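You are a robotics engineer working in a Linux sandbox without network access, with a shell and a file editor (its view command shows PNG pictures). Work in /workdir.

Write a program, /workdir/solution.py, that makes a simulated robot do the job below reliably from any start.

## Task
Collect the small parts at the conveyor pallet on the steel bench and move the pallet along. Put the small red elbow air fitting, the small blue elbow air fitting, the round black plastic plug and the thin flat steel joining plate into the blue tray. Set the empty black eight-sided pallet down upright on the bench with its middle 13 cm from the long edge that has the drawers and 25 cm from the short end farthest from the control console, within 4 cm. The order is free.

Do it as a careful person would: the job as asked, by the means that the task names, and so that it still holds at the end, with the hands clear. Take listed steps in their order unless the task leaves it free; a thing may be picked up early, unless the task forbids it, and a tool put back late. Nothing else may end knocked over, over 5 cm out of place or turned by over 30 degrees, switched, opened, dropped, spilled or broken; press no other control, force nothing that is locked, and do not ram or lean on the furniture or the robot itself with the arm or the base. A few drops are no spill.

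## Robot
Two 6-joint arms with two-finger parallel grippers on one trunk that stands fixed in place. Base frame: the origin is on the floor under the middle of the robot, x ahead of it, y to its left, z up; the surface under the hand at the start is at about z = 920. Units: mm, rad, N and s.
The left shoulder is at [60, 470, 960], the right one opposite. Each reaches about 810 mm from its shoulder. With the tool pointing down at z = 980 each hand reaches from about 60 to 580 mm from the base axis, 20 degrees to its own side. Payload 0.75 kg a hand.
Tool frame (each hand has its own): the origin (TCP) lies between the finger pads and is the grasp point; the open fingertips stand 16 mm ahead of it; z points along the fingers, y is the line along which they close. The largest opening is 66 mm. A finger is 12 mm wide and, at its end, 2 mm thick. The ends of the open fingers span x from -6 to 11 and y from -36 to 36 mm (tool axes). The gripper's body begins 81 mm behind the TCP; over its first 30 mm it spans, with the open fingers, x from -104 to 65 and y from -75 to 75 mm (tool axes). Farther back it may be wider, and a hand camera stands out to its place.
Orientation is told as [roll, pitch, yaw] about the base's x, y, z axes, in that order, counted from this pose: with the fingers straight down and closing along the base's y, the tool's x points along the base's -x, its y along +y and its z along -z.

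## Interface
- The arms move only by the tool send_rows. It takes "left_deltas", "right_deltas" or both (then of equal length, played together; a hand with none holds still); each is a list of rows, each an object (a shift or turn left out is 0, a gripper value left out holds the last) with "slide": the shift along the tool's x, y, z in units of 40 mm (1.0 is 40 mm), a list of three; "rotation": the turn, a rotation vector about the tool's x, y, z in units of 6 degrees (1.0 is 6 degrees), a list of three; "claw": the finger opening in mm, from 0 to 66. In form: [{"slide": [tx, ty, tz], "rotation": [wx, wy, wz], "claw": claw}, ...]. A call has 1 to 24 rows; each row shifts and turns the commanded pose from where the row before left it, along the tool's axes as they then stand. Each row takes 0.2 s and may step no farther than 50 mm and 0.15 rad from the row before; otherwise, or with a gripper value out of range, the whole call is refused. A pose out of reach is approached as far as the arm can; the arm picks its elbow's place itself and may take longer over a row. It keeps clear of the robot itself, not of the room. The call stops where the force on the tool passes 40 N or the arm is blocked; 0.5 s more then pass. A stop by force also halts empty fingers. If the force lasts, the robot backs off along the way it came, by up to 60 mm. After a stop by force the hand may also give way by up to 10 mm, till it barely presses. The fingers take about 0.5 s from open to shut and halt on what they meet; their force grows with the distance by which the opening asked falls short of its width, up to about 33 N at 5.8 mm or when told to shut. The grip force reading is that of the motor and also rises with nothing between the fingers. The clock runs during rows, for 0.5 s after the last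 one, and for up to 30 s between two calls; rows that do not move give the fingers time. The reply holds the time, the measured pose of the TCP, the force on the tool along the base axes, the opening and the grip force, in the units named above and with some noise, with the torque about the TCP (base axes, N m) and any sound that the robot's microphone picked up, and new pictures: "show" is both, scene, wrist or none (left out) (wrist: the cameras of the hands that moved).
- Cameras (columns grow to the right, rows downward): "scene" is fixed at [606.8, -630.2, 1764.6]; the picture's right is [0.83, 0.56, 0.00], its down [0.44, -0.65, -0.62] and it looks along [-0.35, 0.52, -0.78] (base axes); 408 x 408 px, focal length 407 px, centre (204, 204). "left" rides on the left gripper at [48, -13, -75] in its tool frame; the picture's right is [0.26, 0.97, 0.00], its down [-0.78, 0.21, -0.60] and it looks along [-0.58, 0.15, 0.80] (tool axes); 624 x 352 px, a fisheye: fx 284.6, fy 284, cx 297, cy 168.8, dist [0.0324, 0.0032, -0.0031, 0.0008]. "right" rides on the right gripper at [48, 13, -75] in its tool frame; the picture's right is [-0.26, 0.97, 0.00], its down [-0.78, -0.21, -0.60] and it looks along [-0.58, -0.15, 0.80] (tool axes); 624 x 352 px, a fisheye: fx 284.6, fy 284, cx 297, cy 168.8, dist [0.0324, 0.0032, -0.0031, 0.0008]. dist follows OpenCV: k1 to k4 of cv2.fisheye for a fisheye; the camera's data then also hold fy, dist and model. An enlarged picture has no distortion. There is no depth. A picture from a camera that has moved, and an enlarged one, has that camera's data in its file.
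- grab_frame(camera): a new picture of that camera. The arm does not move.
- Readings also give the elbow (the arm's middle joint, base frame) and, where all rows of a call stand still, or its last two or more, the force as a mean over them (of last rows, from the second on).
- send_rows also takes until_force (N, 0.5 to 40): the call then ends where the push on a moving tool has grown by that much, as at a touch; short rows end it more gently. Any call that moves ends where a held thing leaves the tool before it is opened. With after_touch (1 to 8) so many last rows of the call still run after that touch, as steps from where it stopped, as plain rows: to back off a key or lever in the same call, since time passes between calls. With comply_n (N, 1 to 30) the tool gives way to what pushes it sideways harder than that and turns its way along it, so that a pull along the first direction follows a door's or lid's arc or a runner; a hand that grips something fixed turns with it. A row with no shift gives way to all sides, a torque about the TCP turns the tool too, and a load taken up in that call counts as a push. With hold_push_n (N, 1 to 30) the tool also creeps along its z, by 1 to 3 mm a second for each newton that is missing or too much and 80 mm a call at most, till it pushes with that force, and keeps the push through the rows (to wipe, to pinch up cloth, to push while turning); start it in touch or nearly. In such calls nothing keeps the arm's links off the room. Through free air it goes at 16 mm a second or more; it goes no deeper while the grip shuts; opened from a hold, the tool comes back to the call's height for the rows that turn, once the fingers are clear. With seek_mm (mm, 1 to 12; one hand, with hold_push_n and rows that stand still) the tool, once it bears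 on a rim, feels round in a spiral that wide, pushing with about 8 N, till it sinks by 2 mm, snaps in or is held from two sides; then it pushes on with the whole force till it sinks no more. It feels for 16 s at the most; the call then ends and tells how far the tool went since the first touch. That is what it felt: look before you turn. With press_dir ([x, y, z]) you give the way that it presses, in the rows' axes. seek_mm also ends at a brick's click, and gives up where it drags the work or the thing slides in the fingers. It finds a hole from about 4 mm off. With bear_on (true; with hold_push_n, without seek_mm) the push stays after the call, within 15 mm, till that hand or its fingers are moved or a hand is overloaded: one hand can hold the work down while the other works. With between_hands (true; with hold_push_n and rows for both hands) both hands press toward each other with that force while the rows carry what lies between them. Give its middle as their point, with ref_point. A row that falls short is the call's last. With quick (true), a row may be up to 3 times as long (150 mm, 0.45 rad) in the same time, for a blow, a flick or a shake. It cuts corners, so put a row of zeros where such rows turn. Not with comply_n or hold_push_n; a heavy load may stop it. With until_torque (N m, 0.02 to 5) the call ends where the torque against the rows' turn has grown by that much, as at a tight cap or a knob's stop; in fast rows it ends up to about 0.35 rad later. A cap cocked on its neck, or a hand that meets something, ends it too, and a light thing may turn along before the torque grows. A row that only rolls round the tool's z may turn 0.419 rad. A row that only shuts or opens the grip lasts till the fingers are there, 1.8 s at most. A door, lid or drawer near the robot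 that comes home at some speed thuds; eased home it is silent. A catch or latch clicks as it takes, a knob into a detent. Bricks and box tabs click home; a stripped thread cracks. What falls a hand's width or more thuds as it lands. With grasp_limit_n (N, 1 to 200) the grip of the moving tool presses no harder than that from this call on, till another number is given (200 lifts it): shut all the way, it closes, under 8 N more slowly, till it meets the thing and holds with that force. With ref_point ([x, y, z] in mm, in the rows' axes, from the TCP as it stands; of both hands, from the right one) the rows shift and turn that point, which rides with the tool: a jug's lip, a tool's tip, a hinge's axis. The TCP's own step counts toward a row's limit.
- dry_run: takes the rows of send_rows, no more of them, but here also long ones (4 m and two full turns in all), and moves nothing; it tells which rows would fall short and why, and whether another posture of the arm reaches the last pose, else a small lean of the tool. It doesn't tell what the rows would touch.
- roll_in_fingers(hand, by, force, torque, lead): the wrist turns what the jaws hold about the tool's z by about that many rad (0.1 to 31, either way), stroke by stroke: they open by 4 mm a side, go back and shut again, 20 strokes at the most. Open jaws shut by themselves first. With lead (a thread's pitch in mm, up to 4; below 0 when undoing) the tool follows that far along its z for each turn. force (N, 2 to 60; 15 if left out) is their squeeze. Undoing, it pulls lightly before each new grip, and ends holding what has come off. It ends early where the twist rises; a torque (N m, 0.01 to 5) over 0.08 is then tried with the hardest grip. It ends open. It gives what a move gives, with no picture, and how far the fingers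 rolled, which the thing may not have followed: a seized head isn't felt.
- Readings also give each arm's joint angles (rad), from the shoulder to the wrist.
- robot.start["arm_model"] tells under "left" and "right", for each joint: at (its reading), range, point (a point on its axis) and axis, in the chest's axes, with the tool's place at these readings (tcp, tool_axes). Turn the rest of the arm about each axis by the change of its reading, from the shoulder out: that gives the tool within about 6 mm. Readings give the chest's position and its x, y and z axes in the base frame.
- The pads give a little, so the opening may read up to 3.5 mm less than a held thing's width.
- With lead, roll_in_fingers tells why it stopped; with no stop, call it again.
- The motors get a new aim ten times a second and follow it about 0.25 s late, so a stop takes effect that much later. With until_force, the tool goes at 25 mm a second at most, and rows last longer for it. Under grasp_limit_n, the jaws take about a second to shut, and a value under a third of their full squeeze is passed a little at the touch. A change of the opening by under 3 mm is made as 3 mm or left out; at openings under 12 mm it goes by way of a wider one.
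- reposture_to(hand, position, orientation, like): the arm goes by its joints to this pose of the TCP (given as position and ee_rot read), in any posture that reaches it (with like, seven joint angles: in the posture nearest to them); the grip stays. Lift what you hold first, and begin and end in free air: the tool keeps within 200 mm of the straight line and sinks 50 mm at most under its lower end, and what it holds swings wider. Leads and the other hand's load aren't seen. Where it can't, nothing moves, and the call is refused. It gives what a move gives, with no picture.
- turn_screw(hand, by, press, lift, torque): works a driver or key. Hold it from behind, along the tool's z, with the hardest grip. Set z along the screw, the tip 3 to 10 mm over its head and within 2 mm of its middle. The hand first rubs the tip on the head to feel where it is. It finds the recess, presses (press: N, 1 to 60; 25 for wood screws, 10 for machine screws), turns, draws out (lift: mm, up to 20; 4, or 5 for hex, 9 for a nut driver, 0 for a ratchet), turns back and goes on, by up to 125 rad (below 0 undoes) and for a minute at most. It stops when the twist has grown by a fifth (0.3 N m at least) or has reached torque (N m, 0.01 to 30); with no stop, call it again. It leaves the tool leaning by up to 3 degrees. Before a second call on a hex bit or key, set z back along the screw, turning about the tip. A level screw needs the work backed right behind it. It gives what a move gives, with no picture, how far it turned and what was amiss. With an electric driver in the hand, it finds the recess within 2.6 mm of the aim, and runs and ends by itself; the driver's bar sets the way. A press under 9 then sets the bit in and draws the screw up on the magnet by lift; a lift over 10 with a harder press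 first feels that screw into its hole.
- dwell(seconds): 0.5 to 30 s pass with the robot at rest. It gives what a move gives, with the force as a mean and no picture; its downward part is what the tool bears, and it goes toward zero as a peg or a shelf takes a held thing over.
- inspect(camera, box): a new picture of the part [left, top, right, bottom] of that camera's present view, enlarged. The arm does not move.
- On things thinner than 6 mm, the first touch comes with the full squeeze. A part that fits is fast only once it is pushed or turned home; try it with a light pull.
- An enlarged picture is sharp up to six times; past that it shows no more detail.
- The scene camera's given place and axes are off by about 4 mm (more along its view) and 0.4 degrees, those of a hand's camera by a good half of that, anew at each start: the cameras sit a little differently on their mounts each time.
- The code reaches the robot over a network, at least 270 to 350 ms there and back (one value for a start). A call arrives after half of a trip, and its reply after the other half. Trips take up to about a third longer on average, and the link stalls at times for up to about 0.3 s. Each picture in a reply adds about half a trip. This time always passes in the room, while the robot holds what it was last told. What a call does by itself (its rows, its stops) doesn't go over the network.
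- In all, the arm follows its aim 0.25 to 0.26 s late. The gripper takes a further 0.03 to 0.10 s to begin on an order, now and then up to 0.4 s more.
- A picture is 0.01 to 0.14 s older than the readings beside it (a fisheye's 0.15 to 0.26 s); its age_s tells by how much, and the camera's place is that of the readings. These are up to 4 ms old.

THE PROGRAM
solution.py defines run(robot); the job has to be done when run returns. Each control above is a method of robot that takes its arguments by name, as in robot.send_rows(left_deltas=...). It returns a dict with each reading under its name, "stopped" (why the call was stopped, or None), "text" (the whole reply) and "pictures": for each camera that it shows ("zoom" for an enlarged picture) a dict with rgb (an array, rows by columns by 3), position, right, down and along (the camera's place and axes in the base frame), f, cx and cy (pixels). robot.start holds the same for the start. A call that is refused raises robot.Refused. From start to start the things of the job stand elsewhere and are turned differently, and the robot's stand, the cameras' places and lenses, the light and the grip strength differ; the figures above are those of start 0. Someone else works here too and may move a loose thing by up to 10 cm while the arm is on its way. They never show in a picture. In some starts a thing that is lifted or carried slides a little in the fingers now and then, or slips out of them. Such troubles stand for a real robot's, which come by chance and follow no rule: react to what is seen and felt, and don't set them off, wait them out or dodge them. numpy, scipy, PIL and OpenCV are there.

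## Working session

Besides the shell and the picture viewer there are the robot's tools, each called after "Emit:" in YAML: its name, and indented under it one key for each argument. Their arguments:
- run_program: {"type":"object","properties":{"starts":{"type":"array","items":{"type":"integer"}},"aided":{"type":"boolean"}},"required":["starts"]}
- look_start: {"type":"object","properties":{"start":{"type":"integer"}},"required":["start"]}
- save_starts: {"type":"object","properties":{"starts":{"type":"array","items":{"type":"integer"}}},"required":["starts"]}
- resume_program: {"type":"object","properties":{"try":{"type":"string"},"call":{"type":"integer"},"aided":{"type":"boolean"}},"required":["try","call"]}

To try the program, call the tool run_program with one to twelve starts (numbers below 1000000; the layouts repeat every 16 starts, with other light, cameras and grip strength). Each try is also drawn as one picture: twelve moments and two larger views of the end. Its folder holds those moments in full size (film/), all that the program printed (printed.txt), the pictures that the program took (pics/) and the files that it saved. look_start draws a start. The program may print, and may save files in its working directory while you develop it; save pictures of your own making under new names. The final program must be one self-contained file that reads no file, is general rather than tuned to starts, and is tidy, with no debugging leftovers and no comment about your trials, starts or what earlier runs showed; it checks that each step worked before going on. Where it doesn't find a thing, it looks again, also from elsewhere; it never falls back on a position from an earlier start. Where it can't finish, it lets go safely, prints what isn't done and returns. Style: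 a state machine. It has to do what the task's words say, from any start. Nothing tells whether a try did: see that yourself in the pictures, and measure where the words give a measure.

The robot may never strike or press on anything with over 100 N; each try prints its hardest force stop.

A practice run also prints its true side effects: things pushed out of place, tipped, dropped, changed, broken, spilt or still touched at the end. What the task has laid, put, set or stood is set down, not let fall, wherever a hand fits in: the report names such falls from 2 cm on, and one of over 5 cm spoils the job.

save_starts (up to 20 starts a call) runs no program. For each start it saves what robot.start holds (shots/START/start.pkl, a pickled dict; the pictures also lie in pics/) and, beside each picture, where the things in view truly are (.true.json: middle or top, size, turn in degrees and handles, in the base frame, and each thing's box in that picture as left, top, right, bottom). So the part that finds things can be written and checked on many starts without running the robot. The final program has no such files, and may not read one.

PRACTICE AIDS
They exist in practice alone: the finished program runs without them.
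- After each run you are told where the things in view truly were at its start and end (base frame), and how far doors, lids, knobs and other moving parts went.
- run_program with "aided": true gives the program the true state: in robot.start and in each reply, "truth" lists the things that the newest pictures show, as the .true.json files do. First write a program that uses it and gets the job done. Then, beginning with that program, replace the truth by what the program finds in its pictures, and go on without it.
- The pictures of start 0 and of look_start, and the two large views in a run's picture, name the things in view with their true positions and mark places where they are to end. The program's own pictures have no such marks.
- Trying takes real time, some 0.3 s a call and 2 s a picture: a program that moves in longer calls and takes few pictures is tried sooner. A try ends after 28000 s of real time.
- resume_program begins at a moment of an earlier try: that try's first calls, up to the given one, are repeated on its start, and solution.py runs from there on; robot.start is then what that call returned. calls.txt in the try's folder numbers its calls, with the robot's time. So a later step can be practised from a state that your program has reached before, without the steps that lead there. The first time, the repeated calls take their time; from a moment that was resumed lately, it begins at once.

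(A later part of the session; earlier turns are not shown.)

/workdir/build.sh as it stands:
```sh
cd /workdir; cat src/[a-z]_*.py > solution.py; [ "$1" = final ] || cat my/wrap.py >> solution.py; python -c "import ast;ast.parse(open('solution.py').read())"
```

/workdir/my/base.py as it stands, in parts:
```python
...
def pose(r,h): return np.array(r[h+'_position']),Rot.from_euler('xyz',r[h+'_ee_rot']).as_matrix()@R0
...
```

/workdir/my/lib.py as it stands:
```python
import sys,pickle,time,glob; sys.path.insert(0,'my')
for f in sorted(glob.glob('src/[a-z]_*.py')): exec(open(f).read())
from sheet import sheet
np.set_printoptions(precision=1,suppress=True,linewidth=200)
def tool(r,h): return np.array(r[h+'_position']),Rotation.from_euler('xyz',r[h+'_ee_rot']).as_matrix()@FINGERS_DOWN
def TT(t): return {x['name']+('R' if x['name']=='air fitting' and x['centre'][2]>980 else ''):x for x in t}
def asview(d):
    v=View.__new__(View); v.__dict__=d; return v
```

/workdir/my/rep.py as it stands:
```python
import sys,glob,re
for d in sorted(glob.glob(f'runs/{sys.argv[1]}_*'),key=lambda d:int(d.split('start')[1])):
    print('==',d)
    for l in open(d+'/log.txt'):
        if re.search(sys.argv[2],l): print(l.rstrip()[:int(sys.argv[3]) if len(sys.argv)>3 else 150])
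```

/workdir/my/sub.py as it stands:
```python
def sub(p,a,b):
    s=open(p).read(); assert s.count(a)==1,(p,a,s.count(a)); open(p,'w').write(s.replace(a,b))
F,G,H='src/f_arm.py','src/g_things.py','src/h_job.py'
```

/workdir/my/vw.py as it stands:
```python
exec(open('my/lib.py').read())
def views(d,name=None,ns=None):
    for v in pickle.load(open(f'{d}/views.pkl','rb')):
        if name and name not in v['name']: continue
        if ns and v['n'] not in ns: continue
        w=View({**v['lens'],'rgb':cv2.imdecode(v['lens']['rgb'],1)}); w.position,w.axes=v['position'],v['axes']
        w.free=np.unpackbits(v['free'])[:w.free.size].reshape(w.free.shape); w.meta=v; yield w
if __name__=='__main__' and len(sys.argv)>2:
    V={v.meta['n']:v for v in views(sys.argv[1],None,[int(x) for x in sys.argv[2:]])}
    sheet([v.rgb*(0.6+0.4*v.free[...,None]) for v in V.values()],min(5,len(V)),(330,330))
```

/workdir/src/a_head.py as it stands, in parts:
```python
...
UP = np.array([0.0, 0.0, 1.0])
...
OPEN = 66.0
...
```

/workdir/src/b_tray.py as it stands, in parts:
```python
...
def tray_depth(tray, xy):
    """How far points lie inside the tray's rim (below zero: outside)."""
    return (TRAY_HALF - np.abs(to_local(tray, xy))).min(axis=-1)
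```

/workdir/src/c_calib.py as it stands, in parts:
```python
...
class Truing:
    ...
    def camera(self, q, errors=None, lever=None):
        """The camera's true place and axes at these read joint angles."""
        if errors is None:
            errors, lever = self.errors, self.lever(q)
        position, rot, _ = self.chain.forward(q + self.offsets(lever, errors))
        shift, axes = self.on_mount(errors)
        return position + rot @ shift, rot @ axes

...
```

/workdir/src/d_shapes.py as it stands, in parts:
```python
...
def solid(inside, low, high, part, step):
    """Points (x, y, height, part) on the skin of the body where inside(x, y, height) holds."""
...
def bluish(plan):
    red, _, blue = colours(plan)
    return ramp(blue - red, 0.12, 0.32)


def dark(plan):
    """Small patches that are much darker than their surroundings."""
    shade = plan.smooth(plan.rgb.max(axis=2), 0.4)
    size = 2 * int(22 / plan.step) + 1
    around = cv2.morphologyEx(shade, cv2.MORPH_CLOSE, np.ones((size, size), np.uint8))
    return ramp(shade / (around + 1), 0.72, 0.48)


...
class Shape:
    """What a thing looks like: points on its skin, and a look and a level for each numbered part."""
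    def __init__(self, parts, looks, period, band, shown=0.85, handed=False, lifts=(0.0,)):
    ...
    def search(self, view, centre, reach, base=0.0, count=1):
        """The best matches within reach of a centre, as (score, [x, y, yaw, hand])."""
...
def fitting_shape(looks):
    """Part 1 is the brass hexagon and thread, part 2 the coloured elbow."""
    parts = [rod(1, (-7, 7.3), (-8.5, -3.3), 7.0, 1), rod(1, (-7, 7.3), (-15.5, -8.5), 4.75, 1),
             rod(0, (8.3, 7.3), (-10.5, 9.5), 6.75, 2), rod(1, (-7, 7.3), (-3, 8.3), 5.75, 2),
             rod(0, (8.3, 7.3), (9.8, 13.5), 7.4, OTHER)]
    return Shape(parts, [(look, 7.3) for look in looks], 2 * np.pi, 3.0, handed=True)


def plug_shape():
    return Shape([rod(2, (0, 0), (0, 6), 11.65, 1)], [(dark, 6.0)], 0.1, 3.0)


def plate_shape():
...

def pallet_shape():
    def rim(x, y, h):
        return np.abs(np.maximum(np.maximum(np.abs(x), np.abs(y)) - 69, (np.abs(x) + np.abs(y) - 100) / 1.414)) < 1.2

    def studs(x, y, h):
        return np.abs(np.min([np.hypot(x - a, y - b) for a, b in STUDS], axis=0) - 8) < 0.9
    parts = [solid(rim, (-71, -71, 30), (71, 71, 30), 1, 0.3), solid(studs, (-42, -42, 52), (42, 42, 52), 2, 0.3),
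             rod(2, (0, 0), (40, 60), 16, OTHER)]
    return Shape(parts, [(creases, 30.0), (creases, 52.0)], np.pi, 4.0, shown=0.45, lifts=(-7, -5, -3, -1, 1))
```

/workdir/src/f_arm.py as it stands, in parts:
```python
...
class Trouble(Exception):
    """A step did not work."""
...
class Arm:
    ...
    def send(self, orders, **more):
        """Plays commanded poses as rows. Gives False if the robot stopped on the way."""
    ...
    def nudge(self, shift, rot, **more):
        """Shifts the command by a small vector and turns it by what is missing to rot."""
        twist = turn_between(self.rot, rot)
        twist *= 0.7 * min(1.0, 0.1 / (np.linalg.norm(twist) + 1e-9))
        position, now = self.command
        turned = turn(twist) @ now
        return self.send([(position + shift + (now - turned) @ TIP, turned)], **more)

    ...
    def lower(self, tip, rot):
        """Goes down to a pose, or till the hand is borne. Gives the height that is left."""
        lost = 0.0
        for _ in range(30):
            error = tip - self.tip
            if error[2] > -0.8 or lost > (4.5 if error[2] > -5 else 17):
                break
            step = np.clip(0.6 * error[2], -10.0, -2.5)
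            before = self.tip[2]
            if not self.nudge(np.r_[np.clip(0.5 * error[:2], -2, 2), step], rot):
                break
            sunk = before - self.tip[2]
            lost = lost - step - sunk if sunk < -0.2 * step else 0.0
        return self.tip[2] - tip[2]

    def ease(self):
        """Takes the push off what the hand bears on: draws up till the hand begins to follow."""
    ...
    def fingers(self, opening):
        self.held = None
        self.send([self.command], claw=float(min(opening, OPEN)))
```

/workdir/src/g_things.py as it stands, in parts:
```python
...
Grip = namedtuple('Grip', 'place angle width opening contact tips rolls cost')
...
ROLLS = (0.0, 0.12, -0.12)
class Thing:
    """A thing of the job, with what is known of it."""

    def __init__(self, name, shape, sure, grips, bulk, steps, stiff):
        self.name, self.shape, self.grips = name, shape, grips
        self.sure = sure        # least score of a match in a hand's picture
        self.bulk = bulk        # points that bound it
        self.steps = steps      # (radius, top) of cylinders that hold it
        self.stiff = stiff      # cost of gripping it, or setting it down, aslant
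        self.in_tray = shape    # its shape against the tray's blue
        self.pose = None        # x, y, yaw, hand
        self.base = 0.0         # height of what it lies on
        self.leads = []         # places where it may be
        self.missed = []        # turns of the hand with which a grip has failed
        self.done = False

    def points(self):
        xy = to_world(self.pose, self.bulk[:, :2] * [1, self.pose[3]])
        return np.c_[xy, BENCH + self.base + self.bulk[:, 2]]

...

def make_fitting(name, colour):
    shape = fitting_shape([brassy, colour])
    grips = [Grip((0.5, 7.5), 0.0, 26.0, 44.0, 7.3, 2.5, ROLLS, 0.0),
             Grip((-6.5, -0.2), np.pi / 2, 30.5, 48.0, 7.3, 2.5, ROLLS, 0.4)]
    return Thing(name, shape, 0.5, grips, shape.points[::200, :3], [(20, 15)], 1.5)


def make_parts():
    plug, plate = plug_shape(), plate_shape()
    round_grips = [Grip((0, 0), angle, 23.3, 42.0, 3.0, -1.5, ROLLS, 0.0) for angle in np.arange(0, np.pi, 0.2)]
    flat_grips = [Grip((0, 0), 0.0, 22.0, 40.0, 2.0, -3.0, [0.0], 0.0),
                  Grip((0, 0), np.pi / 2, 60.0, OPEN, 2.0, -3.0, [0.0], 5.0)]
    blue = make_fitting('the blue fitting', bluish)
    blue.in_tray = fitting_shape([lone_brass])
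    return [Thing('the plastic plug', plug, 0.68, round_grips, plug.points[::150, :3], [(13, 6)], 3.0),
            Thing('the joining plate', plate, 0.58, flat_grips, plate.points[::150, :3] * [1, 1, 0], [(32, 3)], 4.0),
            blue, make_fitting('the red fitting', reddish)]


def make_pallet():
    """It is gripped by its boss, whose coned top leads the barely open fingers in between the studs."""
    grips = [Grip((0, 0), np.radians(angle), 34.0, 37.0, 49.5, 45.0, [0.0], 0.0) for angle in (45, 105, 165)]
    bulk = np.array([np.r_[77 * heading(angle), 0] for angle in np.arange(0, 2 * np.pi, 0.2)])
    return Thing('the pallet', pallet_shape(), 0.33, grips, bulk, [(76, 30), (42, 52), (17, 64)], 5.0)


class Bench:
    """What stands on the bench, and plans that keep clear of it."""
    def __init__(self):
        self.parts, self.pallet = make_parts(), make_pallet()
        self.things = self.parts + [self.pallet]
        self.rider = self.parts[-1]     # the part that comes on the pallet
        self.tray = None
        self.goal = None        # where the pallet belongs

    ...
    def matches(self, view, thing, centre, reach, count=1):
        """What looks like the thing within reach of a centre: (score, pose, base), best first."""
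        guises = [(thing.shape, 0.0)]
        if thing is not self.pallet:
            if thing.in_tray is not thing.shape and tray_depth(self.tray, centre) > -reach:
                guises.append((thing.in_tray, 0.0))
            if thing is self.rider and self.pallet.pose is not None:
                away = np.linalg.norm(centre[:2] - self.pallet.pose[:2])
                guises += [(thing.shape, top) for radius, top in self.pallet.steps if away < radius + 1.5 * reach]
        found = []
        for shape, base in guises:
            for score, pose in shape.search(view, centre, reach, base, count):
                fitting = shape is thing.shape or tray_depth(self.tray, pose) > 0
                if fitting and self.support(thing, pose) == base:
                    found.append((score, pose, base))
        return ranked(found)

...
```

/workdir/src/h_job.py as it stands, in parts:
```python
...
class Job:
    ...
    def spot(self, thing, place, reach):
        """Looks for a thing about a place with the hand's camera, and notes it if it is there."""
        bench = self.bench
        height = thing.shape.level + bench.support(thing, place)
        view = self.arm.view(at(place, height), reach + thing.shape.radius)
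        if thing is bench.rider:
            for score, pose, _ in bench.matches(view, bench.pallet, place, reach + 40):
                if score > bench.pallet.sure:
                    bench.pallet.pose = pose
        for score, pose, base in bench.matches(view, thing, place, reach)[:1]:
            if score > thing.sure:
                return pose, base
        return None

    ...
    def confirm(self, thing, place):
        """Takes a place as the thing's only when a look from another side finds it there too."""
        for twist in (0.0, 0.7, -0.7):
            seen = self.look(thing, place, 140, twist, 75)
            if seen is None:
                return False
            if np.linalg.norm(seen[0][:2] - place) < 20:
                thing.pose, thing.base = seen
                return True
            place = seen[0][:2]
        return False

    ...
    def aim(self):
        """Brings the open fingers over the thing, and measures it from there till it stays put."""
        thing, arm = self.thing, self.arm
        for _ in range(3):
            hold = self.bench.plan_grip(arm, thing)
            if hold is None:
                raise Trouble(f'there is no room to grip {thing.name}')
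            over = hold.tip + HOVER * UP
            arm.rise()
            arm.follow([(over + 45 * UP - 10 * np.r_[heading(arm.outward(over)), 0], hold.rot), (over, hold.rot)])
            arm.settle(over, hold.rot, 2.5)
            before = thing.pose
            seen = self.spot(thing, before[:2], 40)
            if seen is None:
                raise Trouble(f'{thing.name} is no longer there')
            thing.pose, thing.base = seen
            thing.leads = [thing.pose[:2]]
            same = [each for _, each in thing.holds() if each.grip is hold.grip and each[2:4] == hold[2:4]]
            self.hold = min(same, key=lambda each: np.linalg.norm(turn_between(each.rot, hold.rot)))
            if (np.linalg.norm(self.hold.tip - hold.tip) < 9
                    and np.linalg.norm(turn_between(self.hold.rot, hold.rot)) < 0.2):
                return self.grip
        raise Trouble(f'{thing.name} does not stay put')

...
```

Emit:
run_program:
  starts: [2,4,5,7,11,13,12,15]
  aided: true

```text
start 2: the program ran to its end; ended at 643 s after 414 calls; force stops 1, the hardest at 40 N; side effects: none; picture: runs/010_start2/film.png
truly, at the start (base frame, mm): air fitting middle [359.0, 162.0, 991.0], turned -17.0 degrees; hub tray middle [405.0, -90.0, 931.0], turned 180.0 degrees; air fitting middle [398.0, -310.0, 927.0], turned -50.0 degrees; plastic plug middle [271.0, -246.0, 923.0], turned -45.0 degrees; joining plate middle [307.0, -335.0, 921.0], turned -88.0 degrees; conveyor pallet middle [361.0, 164.0, 952.0], turned -17.0 degrees; bench front strip top [375.0, -450.0, 920.0], turned 180.0 degrees; fittings drawer middle [398.0, -230.0, 783.0], slid to 0.0 (shut 0.0, open 320.0); tools drawer middle [398.0, 250.0, 783.0], slid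 to 0.0 (shut 0.0, open 320.0)
truly, at the end (base frame, mm): air fitting middle [385.0, -31.0, 931.0], turned 31.0 degrees; hub tray middle [405.0, -90.0, 931.0], turned 180.0 degrees; air fitting middle [321.0, -72.0, 931.0], turned -31.0 degrees; plastic plug middle [299.0, -148.0, 927.0], turned -39.0 degrees; joining plate middle [385.0, -129.0, 925.0], turned 136.0 degrees; conveyor pallet middle [383.0, 298.0, 952.0], turned -17.0 degrees; bench front strip top [375.0, -450.0, 920.0], turned 180.0 degrees; stop button middle [546.0, -634.0, 1001.0], slid to -0.0 (shut 0.0, open 4.0); reset button middle [546.0, -757.0, 1001.0], slid to -0.0 (shut 0.0, open 4.0); push button middle [546.0, -818.0, 1001.0], slid to -0.0 (shut 0.0, open 4.0); mode switch middle [616.0, -657.0, 1005.0], turned to 0.0 degrees (shut 0.0, open 90.0); sponge middle [570.0, -475.0, 936.0]
truly, parts that move: fittings drawer slides from 0 (shut) to 320 (open) mm: 0 at the start, 0 to 0 on the way, 0 at the end; tools drawer slides from 0 (shut) to 320 (open) mm: 0 at the start, 0 to 0 on the way, 0 at the end; stop button slides from 0 (shut) to 4 (open) mm: -0 at the start, -0 to -0 on the way, -0 at the end; jog button slides from 0 (shut) to 4 (open) mm: -0 at the start, -0 to -0 on the way, -0 at the end; start button slides from 0 (shut) to 4 (open) mm: -0 at the start, -0 to -0 on the way, -0 at the end; reset button slides from 0 (shut) to 4 (open) mm: -0 at the start, -0 to -0 on the way, -0 at the end; push button slides from 0 (shut) to 4 (open) mm: -0 at the start, -0 to -0 on the way, -0 at the end; mode switch turns from 0 (shut) to 90 (open) degrees: 0 at the start, 0 to 0 on the way, 0 at the end
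aim: the joining plate is no longer there
grip: the fingers shut to 29.2 mm on the joining plate
All parts are in the tray and the pallet is in place.
calls 414 t 642 cpu 93

start 4: the program ran to its end; ended at 639 s after 411 calls; force stops 0; side effects: none; picture: runs/010_start4/film.png
truly, at the start (base frame, mm): air fitting middle [378.0, 132.0, 991.0], turned -151.0 degrees; hub tray middle [405.0, -140.0, 931.0], turned 180.0 degrees; air fitting middle [378.0, -431.0, 927.0], turned 148.0 degrees; plastic plug middle [276.0, -361.0, 923.0], turned 102.0 degrees; joining plate middle [415.0, -364.0, 921.0], turned -91.0 degrees; conveyor pallet middle [378.0, 129.0, 952.0], turned -151.0 degrees; bench front strip top [375.0, -500.0, 920.0], turned 180.0 degrees; fittings drawer middle [398.0, -280.0, 783.0], slid to 0.0 (shut 0.0, open 320.0); sponge middle [570.0, -525.0, 936.0]; start button middle [546.0, -622.0, 1001.0], slid to -0.0 (shut 0.0, open 4.0)
truly, at the end (base frame, mm): air fitting middle [426.0, -86.0, 931.0], turned -157.0 degrees; hub tray middle [405.0, -140.0, 931.0], turned 180.0 degrees; air fitting middle [338.0, -102.0, 931.0], turned 144.0 degrees; plastic plug middle [319.0, -187.0, 927.0], turned 126.0 degrees; joining plate middle [403.0, -180.0, 925.0], turned -49.0 degrees; conveyor pallet middle [388.0, 248.0, 952.0], turned -152.0 degrees; bench front strip top [375.0, -500.0, 920.0], turned 180.0 degrees; reset button middle [546.0, -807.0, 1001.0], slid to -0.0 (shut 0.0, open 4.0); speed switch middle [616.0, -630.0, 1005.0], turned to 0.0 degrees (shut 0.0, open 90.0); push button middle [546.0, -868.0, 1001.0], slid to -0.0 (shut 0.0, open 4.0); sponge middle [570.0, -525.0, 936.0]; gate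 switch middle [616.0, -784.0, 1005.0], turned to 0.0 degrees (shut 0.0, open 90.0)
truly, parts that move: fittings drawer slides from 0 (shut) to 320 (open) mm: 0 at the start, 0 to 0 on the way, 0 at the end; start button slides from 0 (shut) to 4 (open) mm: -0 at the start, -0 to -0 on the way, -0 at the end; stop button slides from 0 (shut) to 4 (open) mm: -0 at the start, -0 to -0 on the way, -0 at the end; jog button slides from 0 (shut) to 4 (open) mm: -0 at the start, -0 to -0 on the way, -0 at the end; reset button slides from 0 (shut) to 4 (open) mm: -0 at the start, -0 to -0 on the way, -0 at the end; mode switch turns from 0 (shut) to 90 (open) degrees: 0 at the start, 0 to 0 on the way, 0 at the end; gate switch turns from 0 (shut) to 90 (open) degrees: 0 at the start, 0 to 0 on the way, 0 at the end; speed switch turns from 0 (shut) to 90 (open) degrees: 0 at the start, 0 to 0 on the way, 0 at the end
aim: the blue fitting is no longer there
All parts are in the tray and the pallet is in place.
calls 411 t 639 cpu 88

start 5: the program ran to its end; ended at 607 s after 395 calls; force stops 0; side effects: none; picture: runs/010_start5/film.png
truly, at the start (base frame, mm): air fitting middle [411.0, 142.0, 991.0], turned -23.0 degrees; hub tray middle [405.0, -90.0, 931.0], turned -180.0 degrees; air fitting middle [366.0, -245.0, 927.0], turned -82.0 degrees; plastic plug middle [339.0, -366.0, 923.0], turned 73.0 degrees; joining plate middle [368.0, -316.0, 921.0], turned -134.0 degrees; conveyor pallet middle [413.0, 144.0, 952.0], turned -23.0 degrees; bench front strip top [375.0, -450.0, 920.0], turned -180.0 degrees; fittings drawer middle [398.0, -230.0, 783.0], slid to 0.0 (shut 0.0, open 320.0); sponge middle [570.0, -475.0, 936.0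]; tools drawer middle [398.0, 250.0, 783.0], slid to 0.0 (shut 0.0, open 320.0)
truly, at the end (base frame, mm): air fitting middle [300.0, -40.0, 931.0], turned 22.0 degrees; hub tray middle [405.0, -90.0, 931.0], turned 180.0 degrees; air fitting middle [471.0, -132.0, 931.0], turned -48.0 degrees; plastic plug middle [385.0, -129.0, 927.0], turned 86.0 degrees; joining plate middle [293.0, -145.0, 925.0], turned -36.0 degrees; conveyor pallet middle [383.0, 297.0, 952.0], turned -24.0 degrees; bench front strip top [375.0, -450.0, 920.0], turned -180.0 degrees; stop button middle [546.0, -633.0, 1001.0], slid to -0.0 (shut 0.0, open 4.0); jog button middle [546.0, -695.0, 1001.0], slid to -0.0 (shut 0.0, open 4.0); start button middle [546.0, -572.0, 1001.0], slid to -0.0 (shut 0.0, open 4.0); reset button middle [546.0, -757.0, 1001.0], slid to -0.0 (shut 0.0, open 4.0); push button middle [546.0, -818.0, 1001.0], slid to -0.0 (shut 0.0, open 4.0); mode switch middle [617.0, -656.0, 1005.0], turned to 0.0 degrees (shut 0.0, open 90.0); speed switch middle [617.0, -579.0, 1005.0], turned to 0.0 degrees (shut 0.0, open 90.0); gate switch middle [617.0, -733.0, 1005.0], turned to 0.0 degrees (shut 0.0, open 90.0); sponge middle [570.0, -475.0, 936.0]
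truly, parts that move: fittings drawer slides from 0 (shut) to 320 (open) mm: 0 at the start, 0 to 0 on the way, 0 at the end; tools drawer slides from 0 (shut) to 320 (open) mm: 0 at the start, 0 to 0 on the way, 0 at the end; stop button slides from 0 (shut) to 4 (open) mm: -0 at the start, -0 to -0 on the way, -0 at the end; jog button slides from 0 (shut) to 4 (open) mm: -0 at the start, -0 to -0 on the way, -0 at the end; start button slides from 0 (shut) to 4 (open) mm: -0 at the start, -0 to -0 on the way, -0 at the end; mode switch turns from 0 (shut) to 90 (open) degrees: 0 at the start, 0 to 0 on the way, 0 at the end; gate switch turns from 0 (shut) to 90 (open) degrees: 0 at the start, 0 to 0 on the way, 0 at the end; speed switch turns from 0 (shut) to 90 (open) degrees: 0 at the start, 0 to 0 on the way, 0 at the end
aim: the plastic plug is no longer there
All parts are in the tray and the pallet is in place.
calls 395 t 607 cpu 86

start 7: the program ran to its end; ended at 618 s after 404 calls; force stops 0; side effects: none; picture: runs/010_start7/film.png
truly, at the start (base frame, mm): air fitting middle [449.0, 229.0, 991.0], turned 121.0 degrees; hub tray middle [379.0, -82.0, 931.0], turned -178.0 degrees; air fitting middle [472.0, -261.0, 927.0], turned 164.0 degrees; plastic plug middle [393.0, -299.0, 923.0], turned -18.0 degrees; joining plate middle [440.0, -344.0, 921.0], turned 116.0 degrees; conveyor pallet middle [446.0, 229.0, 952.0], turned 121.0 degrees; bench front strip top [375.0, -450.0, 920.0], turned 180.0 degrees; fittings drawer middle [398.0, -230.0, 783.0], slid to 0.0 (shut 0.0, open 320.0); tools drawer middle [398.0, 250.0, 783.0], slid to 0.0 (shut 0.0, open 320.0); sponge middle [570.0, -475.0, 936.0]
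truly, at the end (base frame, mm): air fitting middle [279.0, -34.0, 931.0], turned 19.0 degrees; hub tray middle [379.0, -82.0, 931.0], turned -178.0 degrees; air fitting middle [443.0, -136.0, 931.0], turned 131.0 degrees; plastic plug middle [354.0, -120.0, 927.0], turned 6.0 degrees; joining plate middle [270.0, -121.0, 925.0], turned 148.0 degrees; conveyor pallet middle [383.0, 298.0, 952.0], turned 121.0 degrees; bench front strip top [375.0, -450.0, 920.0], turned 180.0 degrees; stop button middle [546.0, -634.0, 1001.0], slid to -0.0 (shut 0.0, open 4.0); jog button middle [546.0, -695.0, 1001.0], slid to -0.0 (shut 0.0, open 4.0); start button middle [546.0, -572.0, 1001.0], slid to -0.0 (shut 0.0, open 4.0); reset button middle [546.0, -757.0, 1001.0], slid to -0.0 (shut 0.0, open 4.0); push button middle [546.0, -818.0, 1001.0], slid to -0.0 (shut 0.0, open 4.0); mode switch middle [616.0, -657.0, 1005.0], turned to 0.0 degrees (shut 0.0, open 90.0); speed switch middle [616.0, -580.0, 1005.0], turned to 0.0 degrees (shut 0.0, open 90.0); gate switch middle [616.0, -734.0, 1005.0], turned to 0.0 degrees (shut 0.0, open 90.0); sponge middle [570.0, -475.0, 936.0]
truly, parts that move: fittings drawer slides from 0 (shut) to 320 (open) mm: 0 at the start, 0 to 0 on the way, 0 at the end; tools drawer slides from 0 (shut) to 320 (open) mm: 0 at the start, 0 to 0 on the way, 0 at the end; stop button slides from 0 (shut) to 4 (open) mm: -0 at the start, -0 to -0 on the way, -0 at the end; jog button slides from 0 (shut) to 4 (open) mm: -0 at the start, -0 to -0 on the way, -0 at the end; start button slides from 0 (shut) to 4 (open) mm: -0 at the start, -0 to -0 on the way, -0 at the end; reset button slides from 0 (shut) to 4 (open) mm: -0 at the start, -0 to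 -0 on the way, -0 at the end; push button slides from 0 (shut) to 4 (open) mm: -0 at the start, -0 to -0 on the way, -0 at the end; mode switch turns from 0 (shut) to 90 (open) degrees: 0 at the start, 0 to 0 on the way, 0 at the end
All parts are in the tray and the pallet is in place.
calls 404 t 618 cpu 97

start 11: the program ran to its end; ended at 638 s after 405 calls; force stops 0; side effects: none; picture: runs/010_start11/film.png
truly, at the start (base frame, mm): air fitting middle [480.0, 203.0, 991.0], turned -44.0 degrees; hub tray middle [405.0, -90.0, 931.0], turned 180.0 degrees; air fitting middle [436.0, -336.0, 927.0], turned -26.0 degrees; plastic plug middle [378.0, -271.0, 923.0], turned 20.0 degrees; joining plate middle [342.0, -342.0, 921.0], turned -109.0 degrees; conveyor pallet middle [483.0, 204.0, 952.0], turned -44.0 degrees; bench front strip top [375.0, -450.0, 920.0], turned 180.0 degrees; fittings drawer middle [398.0, -230.0, 783.0], slid to 0.0 (shut 0.0, open 320.0); tools drawer middle [398.0, 250.0, 783.0], slid to 0.0 (shut 0.0, open 320.0)
truly, at the end (base frame, mm): air fitting middle [390.0, -38.0, 931.0], turned -52.0 degrees; hub tray middle [405.0, -91.0, 931.0], turned 180.0 degrees; air fitting middle [296.0, -57.0, 931.0], turned -28.0 degrees; plastic plug middle [319.0, -131.0, 927.0], turned 13.0 degrees; joining plate middle [405.0, -148.0, 925.0], turned -46.0 degrees; conveyor pallet middle [384.0, 299.0, 952.0], turned -44.0 degrees; bench front strip top [375.0, -450.0, 920.0], turned 180.0 degrees; stop button middle [546.0, -634.0, 1001.0], slid to -0.0 (shut 0.0, open 4.0); reset button middle [546.0, -757.0, 1001.0], slid to -0.0 (shut 0.0, open 4.0); push button middle [546.0, -818.0, 1001.0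], slid to -0.0 (shut 0.0, open 4.0); mode switch middle [616.0, -657.0, 1005.0], turned to 0.0 degrees (shut 0.0, open 90.0); sponge middle [570.0, -475.0, 936.0]; chute switch middle [616.0, -811.0, 1005.0], turned to 0.0 degrees (shut 0.0, open 90.0)
truly, parts that move: fittings drawer slides from 0 (shut) to 320 (open) mm: 0 at the start, 0 to 0 on the way, 0 at the end; tools drawer slides from 0 (shut) to 320 (open) mm: 0 at the start, 0 to 0 on the way, 0 at the end; start button slides from 0 (shut) to 4 (open) mm: -0 at the start, -0 to -0 on the way, -0 at the end; speed switch turns from 0 (shut) to 90 (open) degrees: 0 at the start, 0 to 0 on the way, 0 at the end; stop button slides from 0 (shut) to 4 (open) mm: -0 at the start, -0 to -0 on the way, -0 at the end; mode switch turns from 0 (shut) to 90 (open) degrees: 0 at the start, 0 to 0 on the way, 0 at the end; jog button slides from 0 (shut) to 4 (open) mm: -0 at the start, -0 to -0 on the way, -0 at the end; reset button slides from 0 (shut) to 4 (open) mm: -0 at the start, -0 to -0 on the way, -0 at the end
aim: the plastic plug is no longer there
All parts are in the tray and the pallet is in place.
calls 405 t 638 cpu 95

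start 13: the program ran to its end; ended at 1034 s after 651 calls; force stops 0; side effects: none; picture: runs/010_start13/film.png
truly, at the start (base frame, mm): air fitting middle [421.0, 207.0, 991.0], turned 148.0 degrees; hub tray middle [405.0, -90.0, 931.0], turned 180.0 degrees; air fitting middle [498.0, -293.0, 927.0], turned 129.0 degrees; plastic plug middle [365.0, -265.0, 923.0], turned 158.0 degrees; joining plate middle [342.0, -363.0, 921.0], turned 94.0 degrees; conveyor pallet middle [418.0, 206.0, 952.0], turned 148.0 degrees; bench front strip top [375.0, -450.0, 920.0], turned 180.0 degrees; fittings drawer middle [398.0, -230.0, 783.0], slid to 0.0 (shut 0.0, open 320.0); tools drawer middle [398.0, 250.0, 783.0], slid to 0.0 (shut 0.0, open 320.0)
truly, at the end (base frame, mm): air fitting middle [285.0, -3.0, 931.0], turned -153.0 degrees; hub tray middle [404.0, -89.0, 931.0], turned 180.0 degrees; air fitting middle [441.0, -142.0, 931.0], turned 130.0 degrees; plastic plug middle [365.0, -133.0, 927.0], turned 169.0 degrees; joining plate middle [298.0, -92.0, 925.0], turned 146.0 degrees; conveyor pallet middle [381.0, 298.0, 952.0], turned 148.0 degrees; bench front strip top [375.0, -450.0, 920.0], turned 180.0 degrees; stop button middle [546.0, -634.0, 1001.0], slid to -0.0 (shut 0.0, open 4.0); start button middle [546.0, -572.0, 1001.0], slid to -0.0 (shut 0.0, open 4.0); jog button middle [546.0, -695.0, 1001.0], slid to -0.0 (shut 0.0, open 4.0); reset button middle [546.0, -757.0, 1001.0], slid to -0.0 (shut 0.0, open 4.0); push button middle [546.0, -818.0, 1001.0], slid to -0.0 (shut 0.0, open 4.0); mode switch middle [616.0, -657.0, 1005.0], turned to 0.0 degrees (shut 0.0, open 90.0); speed switch middle [616.0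, -580.0, 1005.0], turned to 0.0 degrees (shut 0.0, open 90.0); gate switch middle [616.0, -734.0, 1005.0], turned to 0.0 degrees (shut 0.0, open 90.0); sponge middle [570.0, -475.0, 936.0]
truly, parts that move: fittings drawer slides from 0 (shut) to 320 (open) mm: 0 at the start, 0 to 0 on the way, 0 at the end; tools drawer slides from 0 (shut) to 320 (open) mm: 0 at the start, 0 to 0 on the way, 0 at the end; stop button slides from 0 (shut) to 4 (open) mm: -0 at the start, -0 to -0 on the way, -0 at the end; jog button slides from 0 (shut) to 4 (open) mm: -0 at the start, -0 to -0 on the way, -0 at the end; start button slides from 0 (shut) to 4 (open) mm: -0 at the start, -0 to -0 on the way, -0 at the end; mode switch turns from 0 (shut) to 90 (open) degrees: 0 at the start, 0 to 0 on the way, 0 at the end; gate switch turns from 0 (shut) to 90 (open) degrees: 0 at the start, 0 to 0 on the way, 0 at the end; speed switch turns from 0 (shut) to 90 (open) degrees: 0 at the start, 0 to 0 on the way, 0 at the end
search: the joining plate is not to be found
search: the joining plate is not to be found
Not done: the joining plate
calls 651 t 1034 cpu 142

start 12: the program ran to its end; ended at 708 s after 461 calls; force stops 0; side effects: none; picture: runs/010_start12/film.png
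truly, at the start (base frame, mm): air fitting middle [527.0, 153.0, 991.0], turned -11.0 degrees; hub tray middle [505.0, -90.0, 931.0], turned 180.0 degrees; air fitting middle [562.0, -394.0, 927.0], turned -122.0 degrees; plastic plug middle [523.0, -307.0, 923.0], turned -39.0 degrees; joining plate middle [448.0, -368.0, 921.0], turned -135.0 degrees; conveyor pallet middle [529.0, 155.0, 952.0], turned -11.0 degrees; bench front strip top [475.0, -450.0, 920.0], turned 180.0 degrees; fittings drawer middle [498.0, -230.0, 783.0], slid to 0.0 (shut 0.0, open 320.0)
truly, at the end (base frame, mm): air fitting middle [393.0, -32.0, 931.0], turned -90.0 degrees; hub tray middle [505.0, -90.0, 931.0], turned 180.0 degrees; air fitting middle [484.0, -150.0, 931.0], turned -53.0 degrees; plastic plug middle [399.0, -152.0, 927.0], turned -2.0 degrees; joining plate middle [398.0, -91.0, 925.0], turned -42.0 degrees; conveyor pallet middle [481.0, 299.0, 952.0], turned -11.0 degrees; bench front strip top [475.0, -450.0, 920.0], turned 180.0 degrees
truly, parts that move: fittings drawer slides from 0 (shut) to 320 (open) mm: 0 at the start, 0 to 0 on the way, 0 at the end; jog button slides from 0 (shut) to 4 (open) mm: -0 at the start, -0 to -0 on the way, -0 at the end; reset button slides from 0 (shut) to 4 (open) mm: -0 at the start, -0 to -0 on the way, -0 at the end; start button slides from 0 (shut) to 4 (open) mm: -0 at the start, -0 to -0 on the way, -0 at the end; stop button slides from 0 (shut) to 4 (open) mm: -0 at the start, -0 to -0 on the way, -0 at the end; speed switch turns from 0 (shut) to 90 (open) degrees: 0 at the start, 0 to 0 on the way, 0 at the end; mode switch turns from 0 (shut) to 90 (open) degrees: 0 at the start, 0 to 0 on the way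, 0 at the end; tools drawer slides from 0 (shut) to 320 (open) mm: 0 at the start, 0 to 0 on the way, 0 at the end
carry: it slipped out of the fingers
aim: the plastic plug is no longer there
All parts are in the tray and the pallet is in place.
calls 461 t 708 cpu 92

start 15: the program ran to its end; ended at 667 s after 414 calls; force stops 0; side effects: none; picture: runs/010_start15/film.png
truly, at the start (base frame, mm): air fitting middle [530.0, 236.0, 991.0], turned 67.0 degrees; hub tray middle [455.0, -40.0, 931.0], turned 180.0 degrees; air fitting middle [409.0, -300.0, 927.0], turned -60.0 degrees; plastic plug middle [324.0, -276.0, 923.0], turned 46.0 degrees; joining plate middle [417.0, -226.0, 921.0], turned 62.0 degrees; conveyor pallet middle [528.0, 239.0, 952.0], turned 67.0 degrees; bench front strip top [425.0, -400.0, 920.0], turned 180.0 degrees; fittings drawer middle [448.0, -180.0, 783.0], slid to 0.0 (shut 0.0, open 320.0)
truly, at the end (base frame, mm): air fitting middle [371.0, 19.0, 931.0], turned 36.0 degrees; hub tray middle [455.0, -40.0, 931.0], turned 180.0 degrees; air fitting middle [333.0, -33.0, 931.0], turned -33.0 degrees; plastic plug middle [356.0, -109.0, 927.0], turned 62.0 degrees; joining plate middle [416.0, -107.0, 925.0], turned 136.0 degrees; conveyor pallet middle [433.0, 347.0, 952.0], turned 67.0 degrees; bench front strip top [425.0, -400.0, 920.0], turned 180.0 degrees; jog button middle [596.0, -645.0, 1001.0], slid to -0.0 (shut 0.0, open 4.0); reset button middle [596.0, -707.0, 1001.0], slid to -0.0 (shut 0.0, open 4.0); stop button middle [596.0, -584.0, 1001.0], slid to -0.0 (shut 0.0, open 4.0); push button middle [596.0, -768.0, 1001.0], slid to -0.0 (shut 0.0, open 4.0); start button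 middle [596.0, -522.0, 1001.0], slid to -0.0 (shut 0.0, open 4.0)
truly, parts that move: fittings drawer slides from 0 (shut) to 320 (open) mm: 0 at the start, 0 to 0 on the way, 0 at the end; start button slides from 0 (shut) to 4 (open) mm: -0 at the start, -0 to -0 on the way, -0 at the end; speed switch turns from 0 (shut) to 90 (open) degrees: 0 at the start, 0 to 0 on the way, 0 at the end; stop button slides from 0 (shut) to 4 (open) mm: -0 at the start, -0 to -0 on the way, -0 at the end; mode switch turns from 0 (shut) to 90 (open) degrees: 0 at the start, 0 to 0 on the way, 0 at the end; tools drawer slides from 0 (shut) to 320 (open) mm: 0 at the start, 0 to 0 on the way, 0 at the end; jog button slides from 0 (shut) to 4 (open) mm: -0 at the start, -0 to -0 on the way, -0 at the end; reset button slides from 0 (shut) to 4 (open) mm: -0 at the start, -0 to -0 on the way, -0 at the end
All parts are in the tray and the pallet is in place.
calls 414 t 667 cpu 98
```

```bash
cd /workdir; grep -B32 -A12 "STOP" runs/010_start2/log.txt | cut -c1-140; echo; grep -E "plate" runs/010_start13/log.txt | cut -c1-120 | head -24; python my/rep.py 010 'no longer' 100
```

```text
[151 249s] spot the joining plate [ 301.3 -338.7   91.8    1. ] base 0.0 err [-5.7 -3.7]
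[151 249s] search -> aim
[151 249s] choose [ 301.3 -338.7  917. ] yaw 0.03 lean 0.0 roll 0.0 w 22.0 strain 0.0
[152 252s] settle [0.9 0.  6.6] rot [ 0.5 -0.3  0.4]
[155 254s] matches the joining plate [0.21]
[155 254s] spot the joining plate none at [ 301.3 -338.7]
[155 254s] aim RAISED Trouble('the joining plate is no longer there')
[156 256s] fingers 66 -> 66.0 at [ 301.9 -339.2  953.4]
[158 259s] fingers 66 -> 66.0 at [ 302.5 -339.3 1039.3]
[158 259s] recover -> choose
[161 262s] matches the joining plate [0.6]
[161 262s] spot the joining plate [ 326.8 -280.7   87.9    1. ] base 0.0 err [-4.2 -5.7]
[166 269s] matches the joining plate [0.75]
[166 269s] spot the joining plate [ 328.7 -278.8   82.1    1. ] base 0.0 err [-2.3 -3.8]
[166 269s] search -> aim
[166 269s] choose [ 328.7 -278.8  917. ] yaw -0.14 lean 0.0 roll 0.0 w 22.0 strain 0.1
[167 274s] settle [ 1.1 -0.4  8.8] rot [ 0.4 -0.2  0.5]
[170 277s] matches the joining plate [0.78]
[170 277s] spot the joining plate [ 325.6 -276.9   82.1    1. ] base 0.0 err [-5.4 -1.9]
[170 277s] aim -> grip
[171 279s] fingers 40 -> 40.1 at [ 329.  -279.4  954.5]
[172 280s] nudge    [-2.7  2.   0. ] -> [ 326.7 -277.7  954. ] f [-6.6, -5.5, -2.1]
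[173 281s] nudge    [-0.9  0.6  0. ] -> [ 326.2 -277.2  954.1] f [-4.5, -3.7, -1.8]
[173 281s] settle [ 0.6 -0.3  5.1] rot [ 0.1 -0.   0. ]
[174 282s] nudge    [ -0.3   0.2 -10. ] -> [ 326.2 -275.7  946.9] f [0.9, 0.6, 6.9]
[175 283s] nudge    [ -0.3  -0.6 -10. ] -> [ 325.6 -276.2  937.1] f [2.4, 0.2, 6.8]
[176 284s] nudge    [  0.   -0.3 -10. ] -> [ 325.6 -276.2  926.9] f [1.8, 1.6, 6.2]
[177 285s] nudge    [ 0.  -0.3 -5.9] -> [ 325.3 -276.2  921.1] f [1.4, 1.0, 7.1]
[178 286s] nudge    [ 0.2 -0.3 -2.5] -> [ 325.8 -275.9  918.4] f [5.1, 2.9, 11.8]
[179 287s] nudge    [-0.1 -0.5 -2.5] -> [ 325.9 -276.   918.3] f [2.5, 0.6, 16.4]
[180 288s] nudge    [-0.1 -0.4 -2.5] -> [ 326.  -276.   918.4] f [4.2, 4.2, 22.0]
[180 288s] lower [0.3 0.9 1.4] z -1.6 rot [ 0.2 -0.4  0. ] f [4.2, 4.2, 22.0]
[181 289s] STOP stopped in row 1 (right hand): the force on the tool passed its limit at 40 N (the readings are from after the
[181 289s] fingers 0 -> 29.2 at [ 325.9 -279.3  918.5]
[181 289s] grip RAISED Trouble('the fingers shut to 29.2 mm on the joining plate')
[182 290s] fingers 40 -> 39.8 at [ 325.6 -279.6  918.6]
[184 294s] fingers 66 -> 66.0 at [ 326.5 -279.5 1037.2]
[184 294s] recover -> choose
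[187 297s] matches the joining plate [0.84]
[187 297s] spot the joining plate [ 325.8 -279.8   82.1    1. ] base 0.0 err [-5.2 -3.8]
[187 297s] search -> aim
[187 297s] choose [ 325.8 -279.8  917. ] yaw 3.00 lean 0.0 roll 0.0 w 22.0 strain 0.6
[188 303s] settle [0.1 0.3 7. ] rot [ 0.7 -0.2 -0.1]
[191 306s] matches the joining plate [0.7]
[191 306s] spot the joining plate [ 330.8 -278.9   82.1    1. ] base 0.0 err [-0.2 -2.9]

[100 148s] scan {'the plastic plug': [[372.0, -258.0], [572.0, -177.0]], 'the joining plate': [[349.0, -356.0], [617.0, 
[154 257s] matches the joining plate [0.87]
[154 257s] spot the joining plate [ 341.3 -364.2   95.7    1. ] base 0.0 err [-0.7 -1.2]
[159 263s] matches the joining plate [0.77]
[159 263s] spot the joining plate [ 339.8 -363.2   95.7    1. ] base 0.0 err [-2.2 -0.2]
[202 313s] matches the joining plate [0.42]
[202 313s] spot the joining plate none at [294.8 -91.6]
[207 320s] matches the joining plate [0.43]
[207 320s] spot the joining plate none at [294.8 -91.6]
[210 327s] matches the joining plate [0.42]
[210 327s] spot the joining plate none at [294.8 -91.6]
[223 335s] scan {'the joining plate': [[300.0, -86.0], [617.0, -139.0], [273.0, -433.0]]}
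[227 357s] matches the joining plate [0.43]
[227 357s] spot the joining plate none at [300.4 -85.6]
[231 364s] matches the joining plate [0.5]
[231 364s] spot the joining plate none at [ 617.4 -139.1]
[235 372s] matches the joining plate [0.36]
[235 372s] spot the joining plate none at [ 272.9 -433.1]
[239 379s] matches the joining plate [0.62]
[239 379s] spot the joining plate [296.9 -91.6 148.5   1. ] base 0.0 err [-2.1  2.4]
[243 384s] matches the joining plate [0.53]
[243 384s] spot the joining plate none at [296.9 -91.6]
[249 393s] matches the joining plate [0.45]
[249 393s] spot the joining plate none at [ 340. -180.]
== runs/010_start2
[155 254s] aim RAISED Trouble('the joining plate is no longer there')
== runs/010_start4
[221 337s] aim RAISED Trouble('the blue fitting is no longer there')
== runs/010_start5
[112 200s] aim RAISED Trouble('the plastic plug is no longer there')
== runs/010_start7
== runs/010_start11
[115 212s] aim RAISED Trouble('the plastic plug is no longer there')
== runs/010_start12
[137 239s] aim RAISED Trouble('the plastic plug is no longer there')
== runs/010_start13
== runs/010_start15
```

```bash
cd /workdir; python my/vw.py runs/010_start13 202 207 227 231 239; python my/rep.py '0[01][0-9]' 'matches the joining' 100 | awk '/==/{printf "\n%s ",$2;next}{gsub(/[\[\],]/,"");printf "%s ",$7}' | cut -c1-110
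```

```text
runs/008_start0 0.86 0.84 0.7 0.71 
runs/003_start0 Traceback (most recent call last):
  File "/workdir/my/rep.py", line 4, in <module>
    for l in open(d+'/log.txt'):
             ~~~~^^^^^^^^^^^^^^
FileNotFoundError: [Errno 2] No such file or directory: 'runs/003_start0/log.txt'
```

View /workdir/my/a.png

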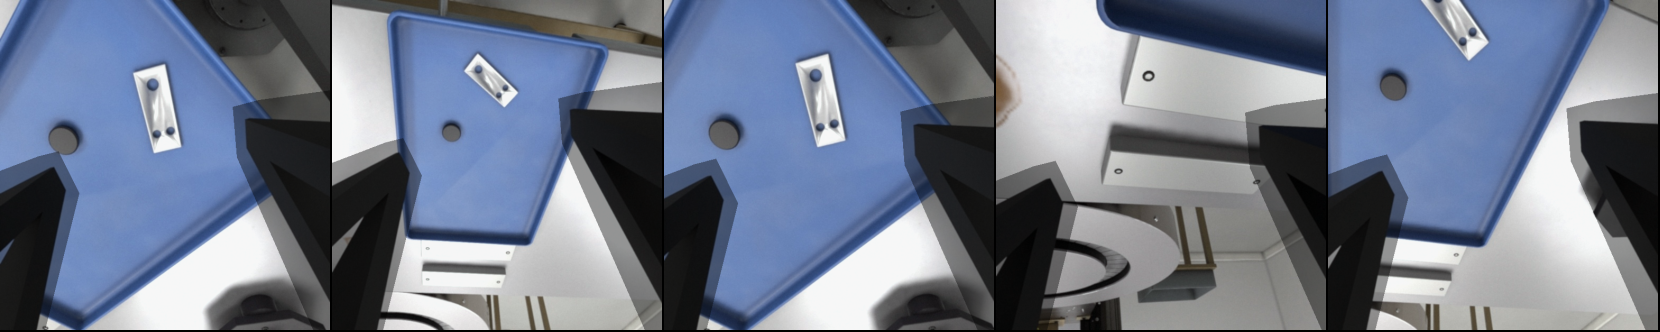

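```bash
cd /workdir; python - <<'E'
exec(open('my/sub.py').read())
D='src/d_shapes.py'
sub(D,'''def dark(plan):''','''def not_blue(plan):
    return 1 - bluish(plan)


def dark(plan):''')
sub(D,'''def pallet_shape():''','''def plate_in_tray_shape():
    return Shape([solid(lambda x, y, h: h > 0, (-11, -30, 6), (11, 30, 6), 1, 0.3)], [(not_blue, 6.0)], np.pi, 4.0)


def pallet_shape():''')
s=open(G).read(); a=s.index("def make_parts():"); b=s.index("def make_pallet():")
s=s[:a]+'''def make_plug():
    shape = plug_shape()
    grips = [Grip((0, 0), angle, 23.3, 42.0, 3.0, -1.5, ROLLS, 0.0) for angle in np.arange(0, np.pi, 0.2)]
    return Thing('the plastic plug', shape, 0.68, grips, shape.points[::150, :3], [(13, 6)], 3.0)


def make_plate():
    shape = plate_shape()
    grips = [Grip((0, 0), 0.0, 22.0, 40.0, 2.0, -3.0, [0.0], 0.0),
             Grip((0, 0), np.pi / 2, 60.0, OPEN, 2.0, -3.0, [0.0], 5.0)]
    return Thing('the joining plate', shape, 0.58, grips, shape.points[::150, :3] * [1, 1, 0], [(32, 3)], 4.0,
                 plate_in_tray_shape())


'''+s[b:]
open(G,'w').write(s)
sub(G,"def __init__(self, name, shape, sure, grips, bulk, steps, stiff):","def __init__(self, name, shape, sure, grips, bulk, steps, stiff, in_tray=None):")
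sub(G,"        self.in_tray = shape    # its shape against the tray's blue\n","        self.in_tray = in_tray  # its shape against the tray's blue, if that is another\n")
sub(G,"def make_fitting(name, colour):","def make_fitting(name, colour, in_tray=None):")
sub(G,"[(20, 15)], 1.5)","[(20, 15)], 1.5, in_tray)")
sub(G,'''        self.parts, self.pallet = make_parts(), make_pallet()
        self.things = self.parts + [self.pallet]
        self.rider = self.parts[-1]     # the part that comes on the pallet
''','''        self.pallet = make_pallet()
        self.rider = make_fitting('the red fitting', reddish)     # the part that comes on the pallet
        blue = make_fitting('the blue fitting', bluish, fitting_shape([lone_brass]))
        self.parts = [make_plug(), make_plate(), blue, self.rider]
        self.things = self.parts + [self.pallet]
''')
sub(G,"if thing.in_tray is not thing.shape and tray_depth","if thing.in_tray and tray_depth")
sub(F,'''            lost = lost - step - sunk if sunk < -0.2 * step else 0.0
''','''            lost = lost - step - sunk if sunk < -0.2 * step else 0.0
        if lost > 2:
            self.nudge(lost * UP, rot)
''')
sub(F,'''        """Goes down to a pose, or till the hand is borne. Gives the height that is left."""''','''        """Goes down to a pose, or till the hand is lightly borne. Gives the height that is left."""''')
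sub(F,'''        self.send([self.command], claw=float(min(opening, OPEN)))
''','''        for _ in range(3):
            if self.send([self.command], claw=float(min(opening, OPEN))):
                break
''')
E
cat > my/t_sc.py <<'E'
exec(open('my/vw.py').read().split("if __name__")[0])
import re,os
B=Bench(); th=B.parts[1]
for d in sorted(glob.glob('runs/009*')+glob.glob('runs/010*')):
    L=open(d+'/log.txt').read(); m=re.findall(r'track_tray \[(.*?)\]',L)
    if not m: continue
    B.tray=np.array(m[0].split(),float)/[1,1,57.3]; o=d[5:]
    for v in views(d,'plate'):
        if tray_depth(B.tray,v.meta['centre'])>-60:
            r=th.in_tray.search(v,v.meta['centre'],v.meta['reach']); o+=' %.2f%s'%(r[0][0],'' if tray_depth(B.tray,r[0][1])>0 else 'o') if r else ' -'
    print(o[:120])
E
python my/t_sc.py; for n in 'the plastic' 'the blue' 'the red' 'the joining' ; do echo $n; cat runs/009*/log.txt runs/010*/log.txt | grep "matches $n" | sed 's/.*\[\([0-9.]*\).*\].*/\1/' | sort -n | tr '\n' ' ' | cut -c1-200; echo; done
```

```text
009_start10 0.82 0.82
009_start12 0.82 0.81
009_start14 0.51o 0.53o 0.81 0.82
009_start15 0.80 0.77 0.76 0.78 0.79 0.77 0.75 0.78
009_start3 0.79 0.79
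009_start9 0.81 0.80
010_start11 0.81 0.81
010_start12 0.82 0.82
010_start13 0.71 0.68 0.70 0.72 0.53o 0.79 0.72 0.72 0.53o 0.49o 0.50o 0.47o 0.72 0.53o 0.67 0.70 0.72 0.54o 0.79 0.71 0
010_start15 0.81 0.79
010_start2 0.82 0.81
010_start4 0.81 0.80
010_start5 0.81 0.81
010_start7 0.82 0.81
the plastic
  0.2 0.22 0.71 0.75 0.77 0.78 0.78 0.78 0.79 0.79 0.79 0.79 0.79 0.8 0.8 0.81 0.81 0.81 0.81 0.81 0.81 0.81 0.82 0.82 0.83 0.83 0.84 0.84 0.84 0.85 0.85 0.85 0.85 0.86 0.86 0.86 0.86 0.86 0.87 0.87 0

the blue
 0.7 0.71 0.71 0.72 0.73 0.74 0.75 0.76 0.76 0.76 0.76 0.77 0.77 0.77 0.77 0.77 0.78 0.78 0.78 0.78 0.78 0.78 0.79 0.79 0.79 0.79 0.79 0.79 0.79 0.8 0.8 0.8 0.8 0.8 0.8 0.8 0.8 0.8 0.81 0.81 0.81 0.82

the red
0.59 0.59 0.62 0.74 0.74 0.74 0.75 0.75 0.75 0.76 0.76 0.76 0.76 0.76 0.77 0.77 0.79 0.79 0.79 0.79 0.8 0.8 0.8 0.8 0.8 0.81 0.81 0.82 0.82 0.82 0.82 0.82 0.82 0.83 0.83 0.83 0.84 0.84 0.85 0.85 0.85 

the joining
       0.1 0.2 0.21 0.29 0.31 0.33 0.34 0.35 0.35 0.35 0.36 0.36 0.36 0.36 0.39 0.41 0.41 0.42 0.42 0.42 0.42 0.42 0.43 0.43 0.43 0.43 0.45 0.45 0.45 0.45 0.45 0.46 0.46 0.47 0.47 0.47 0.47 0.48 0.49 
```

```bash
cd /workdir; python - <<'E'
exec(open('my/sub.py').read())
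sub(H,'''            if score > thing.sure:
                return pose, base
''','''            expected = thing.pose is not None and np.linalg.norm(pose[:2] - thing.pose[:2]) < 10
            if score > (0.8 if expected else 1.0) * thing.sure:
                return pose, base
''')
sub(H,'''            if seen is None:
                raise Trouble(f'{thing.name} is no longer there')
''','''            if seen is None:
                thing.missed.append(hold.rot)
                raise Trouble(f'{thing.name} is no longer there')
''')
sub(H,'''"""Looks for a thing about a place with the hand's camera, and notes it if it is there."""''','''"""Looks for a thing about a place with the hand's camera. Gives its pose and base, or None."""''')
E
sh build.sh
```

```text
(no output)
```

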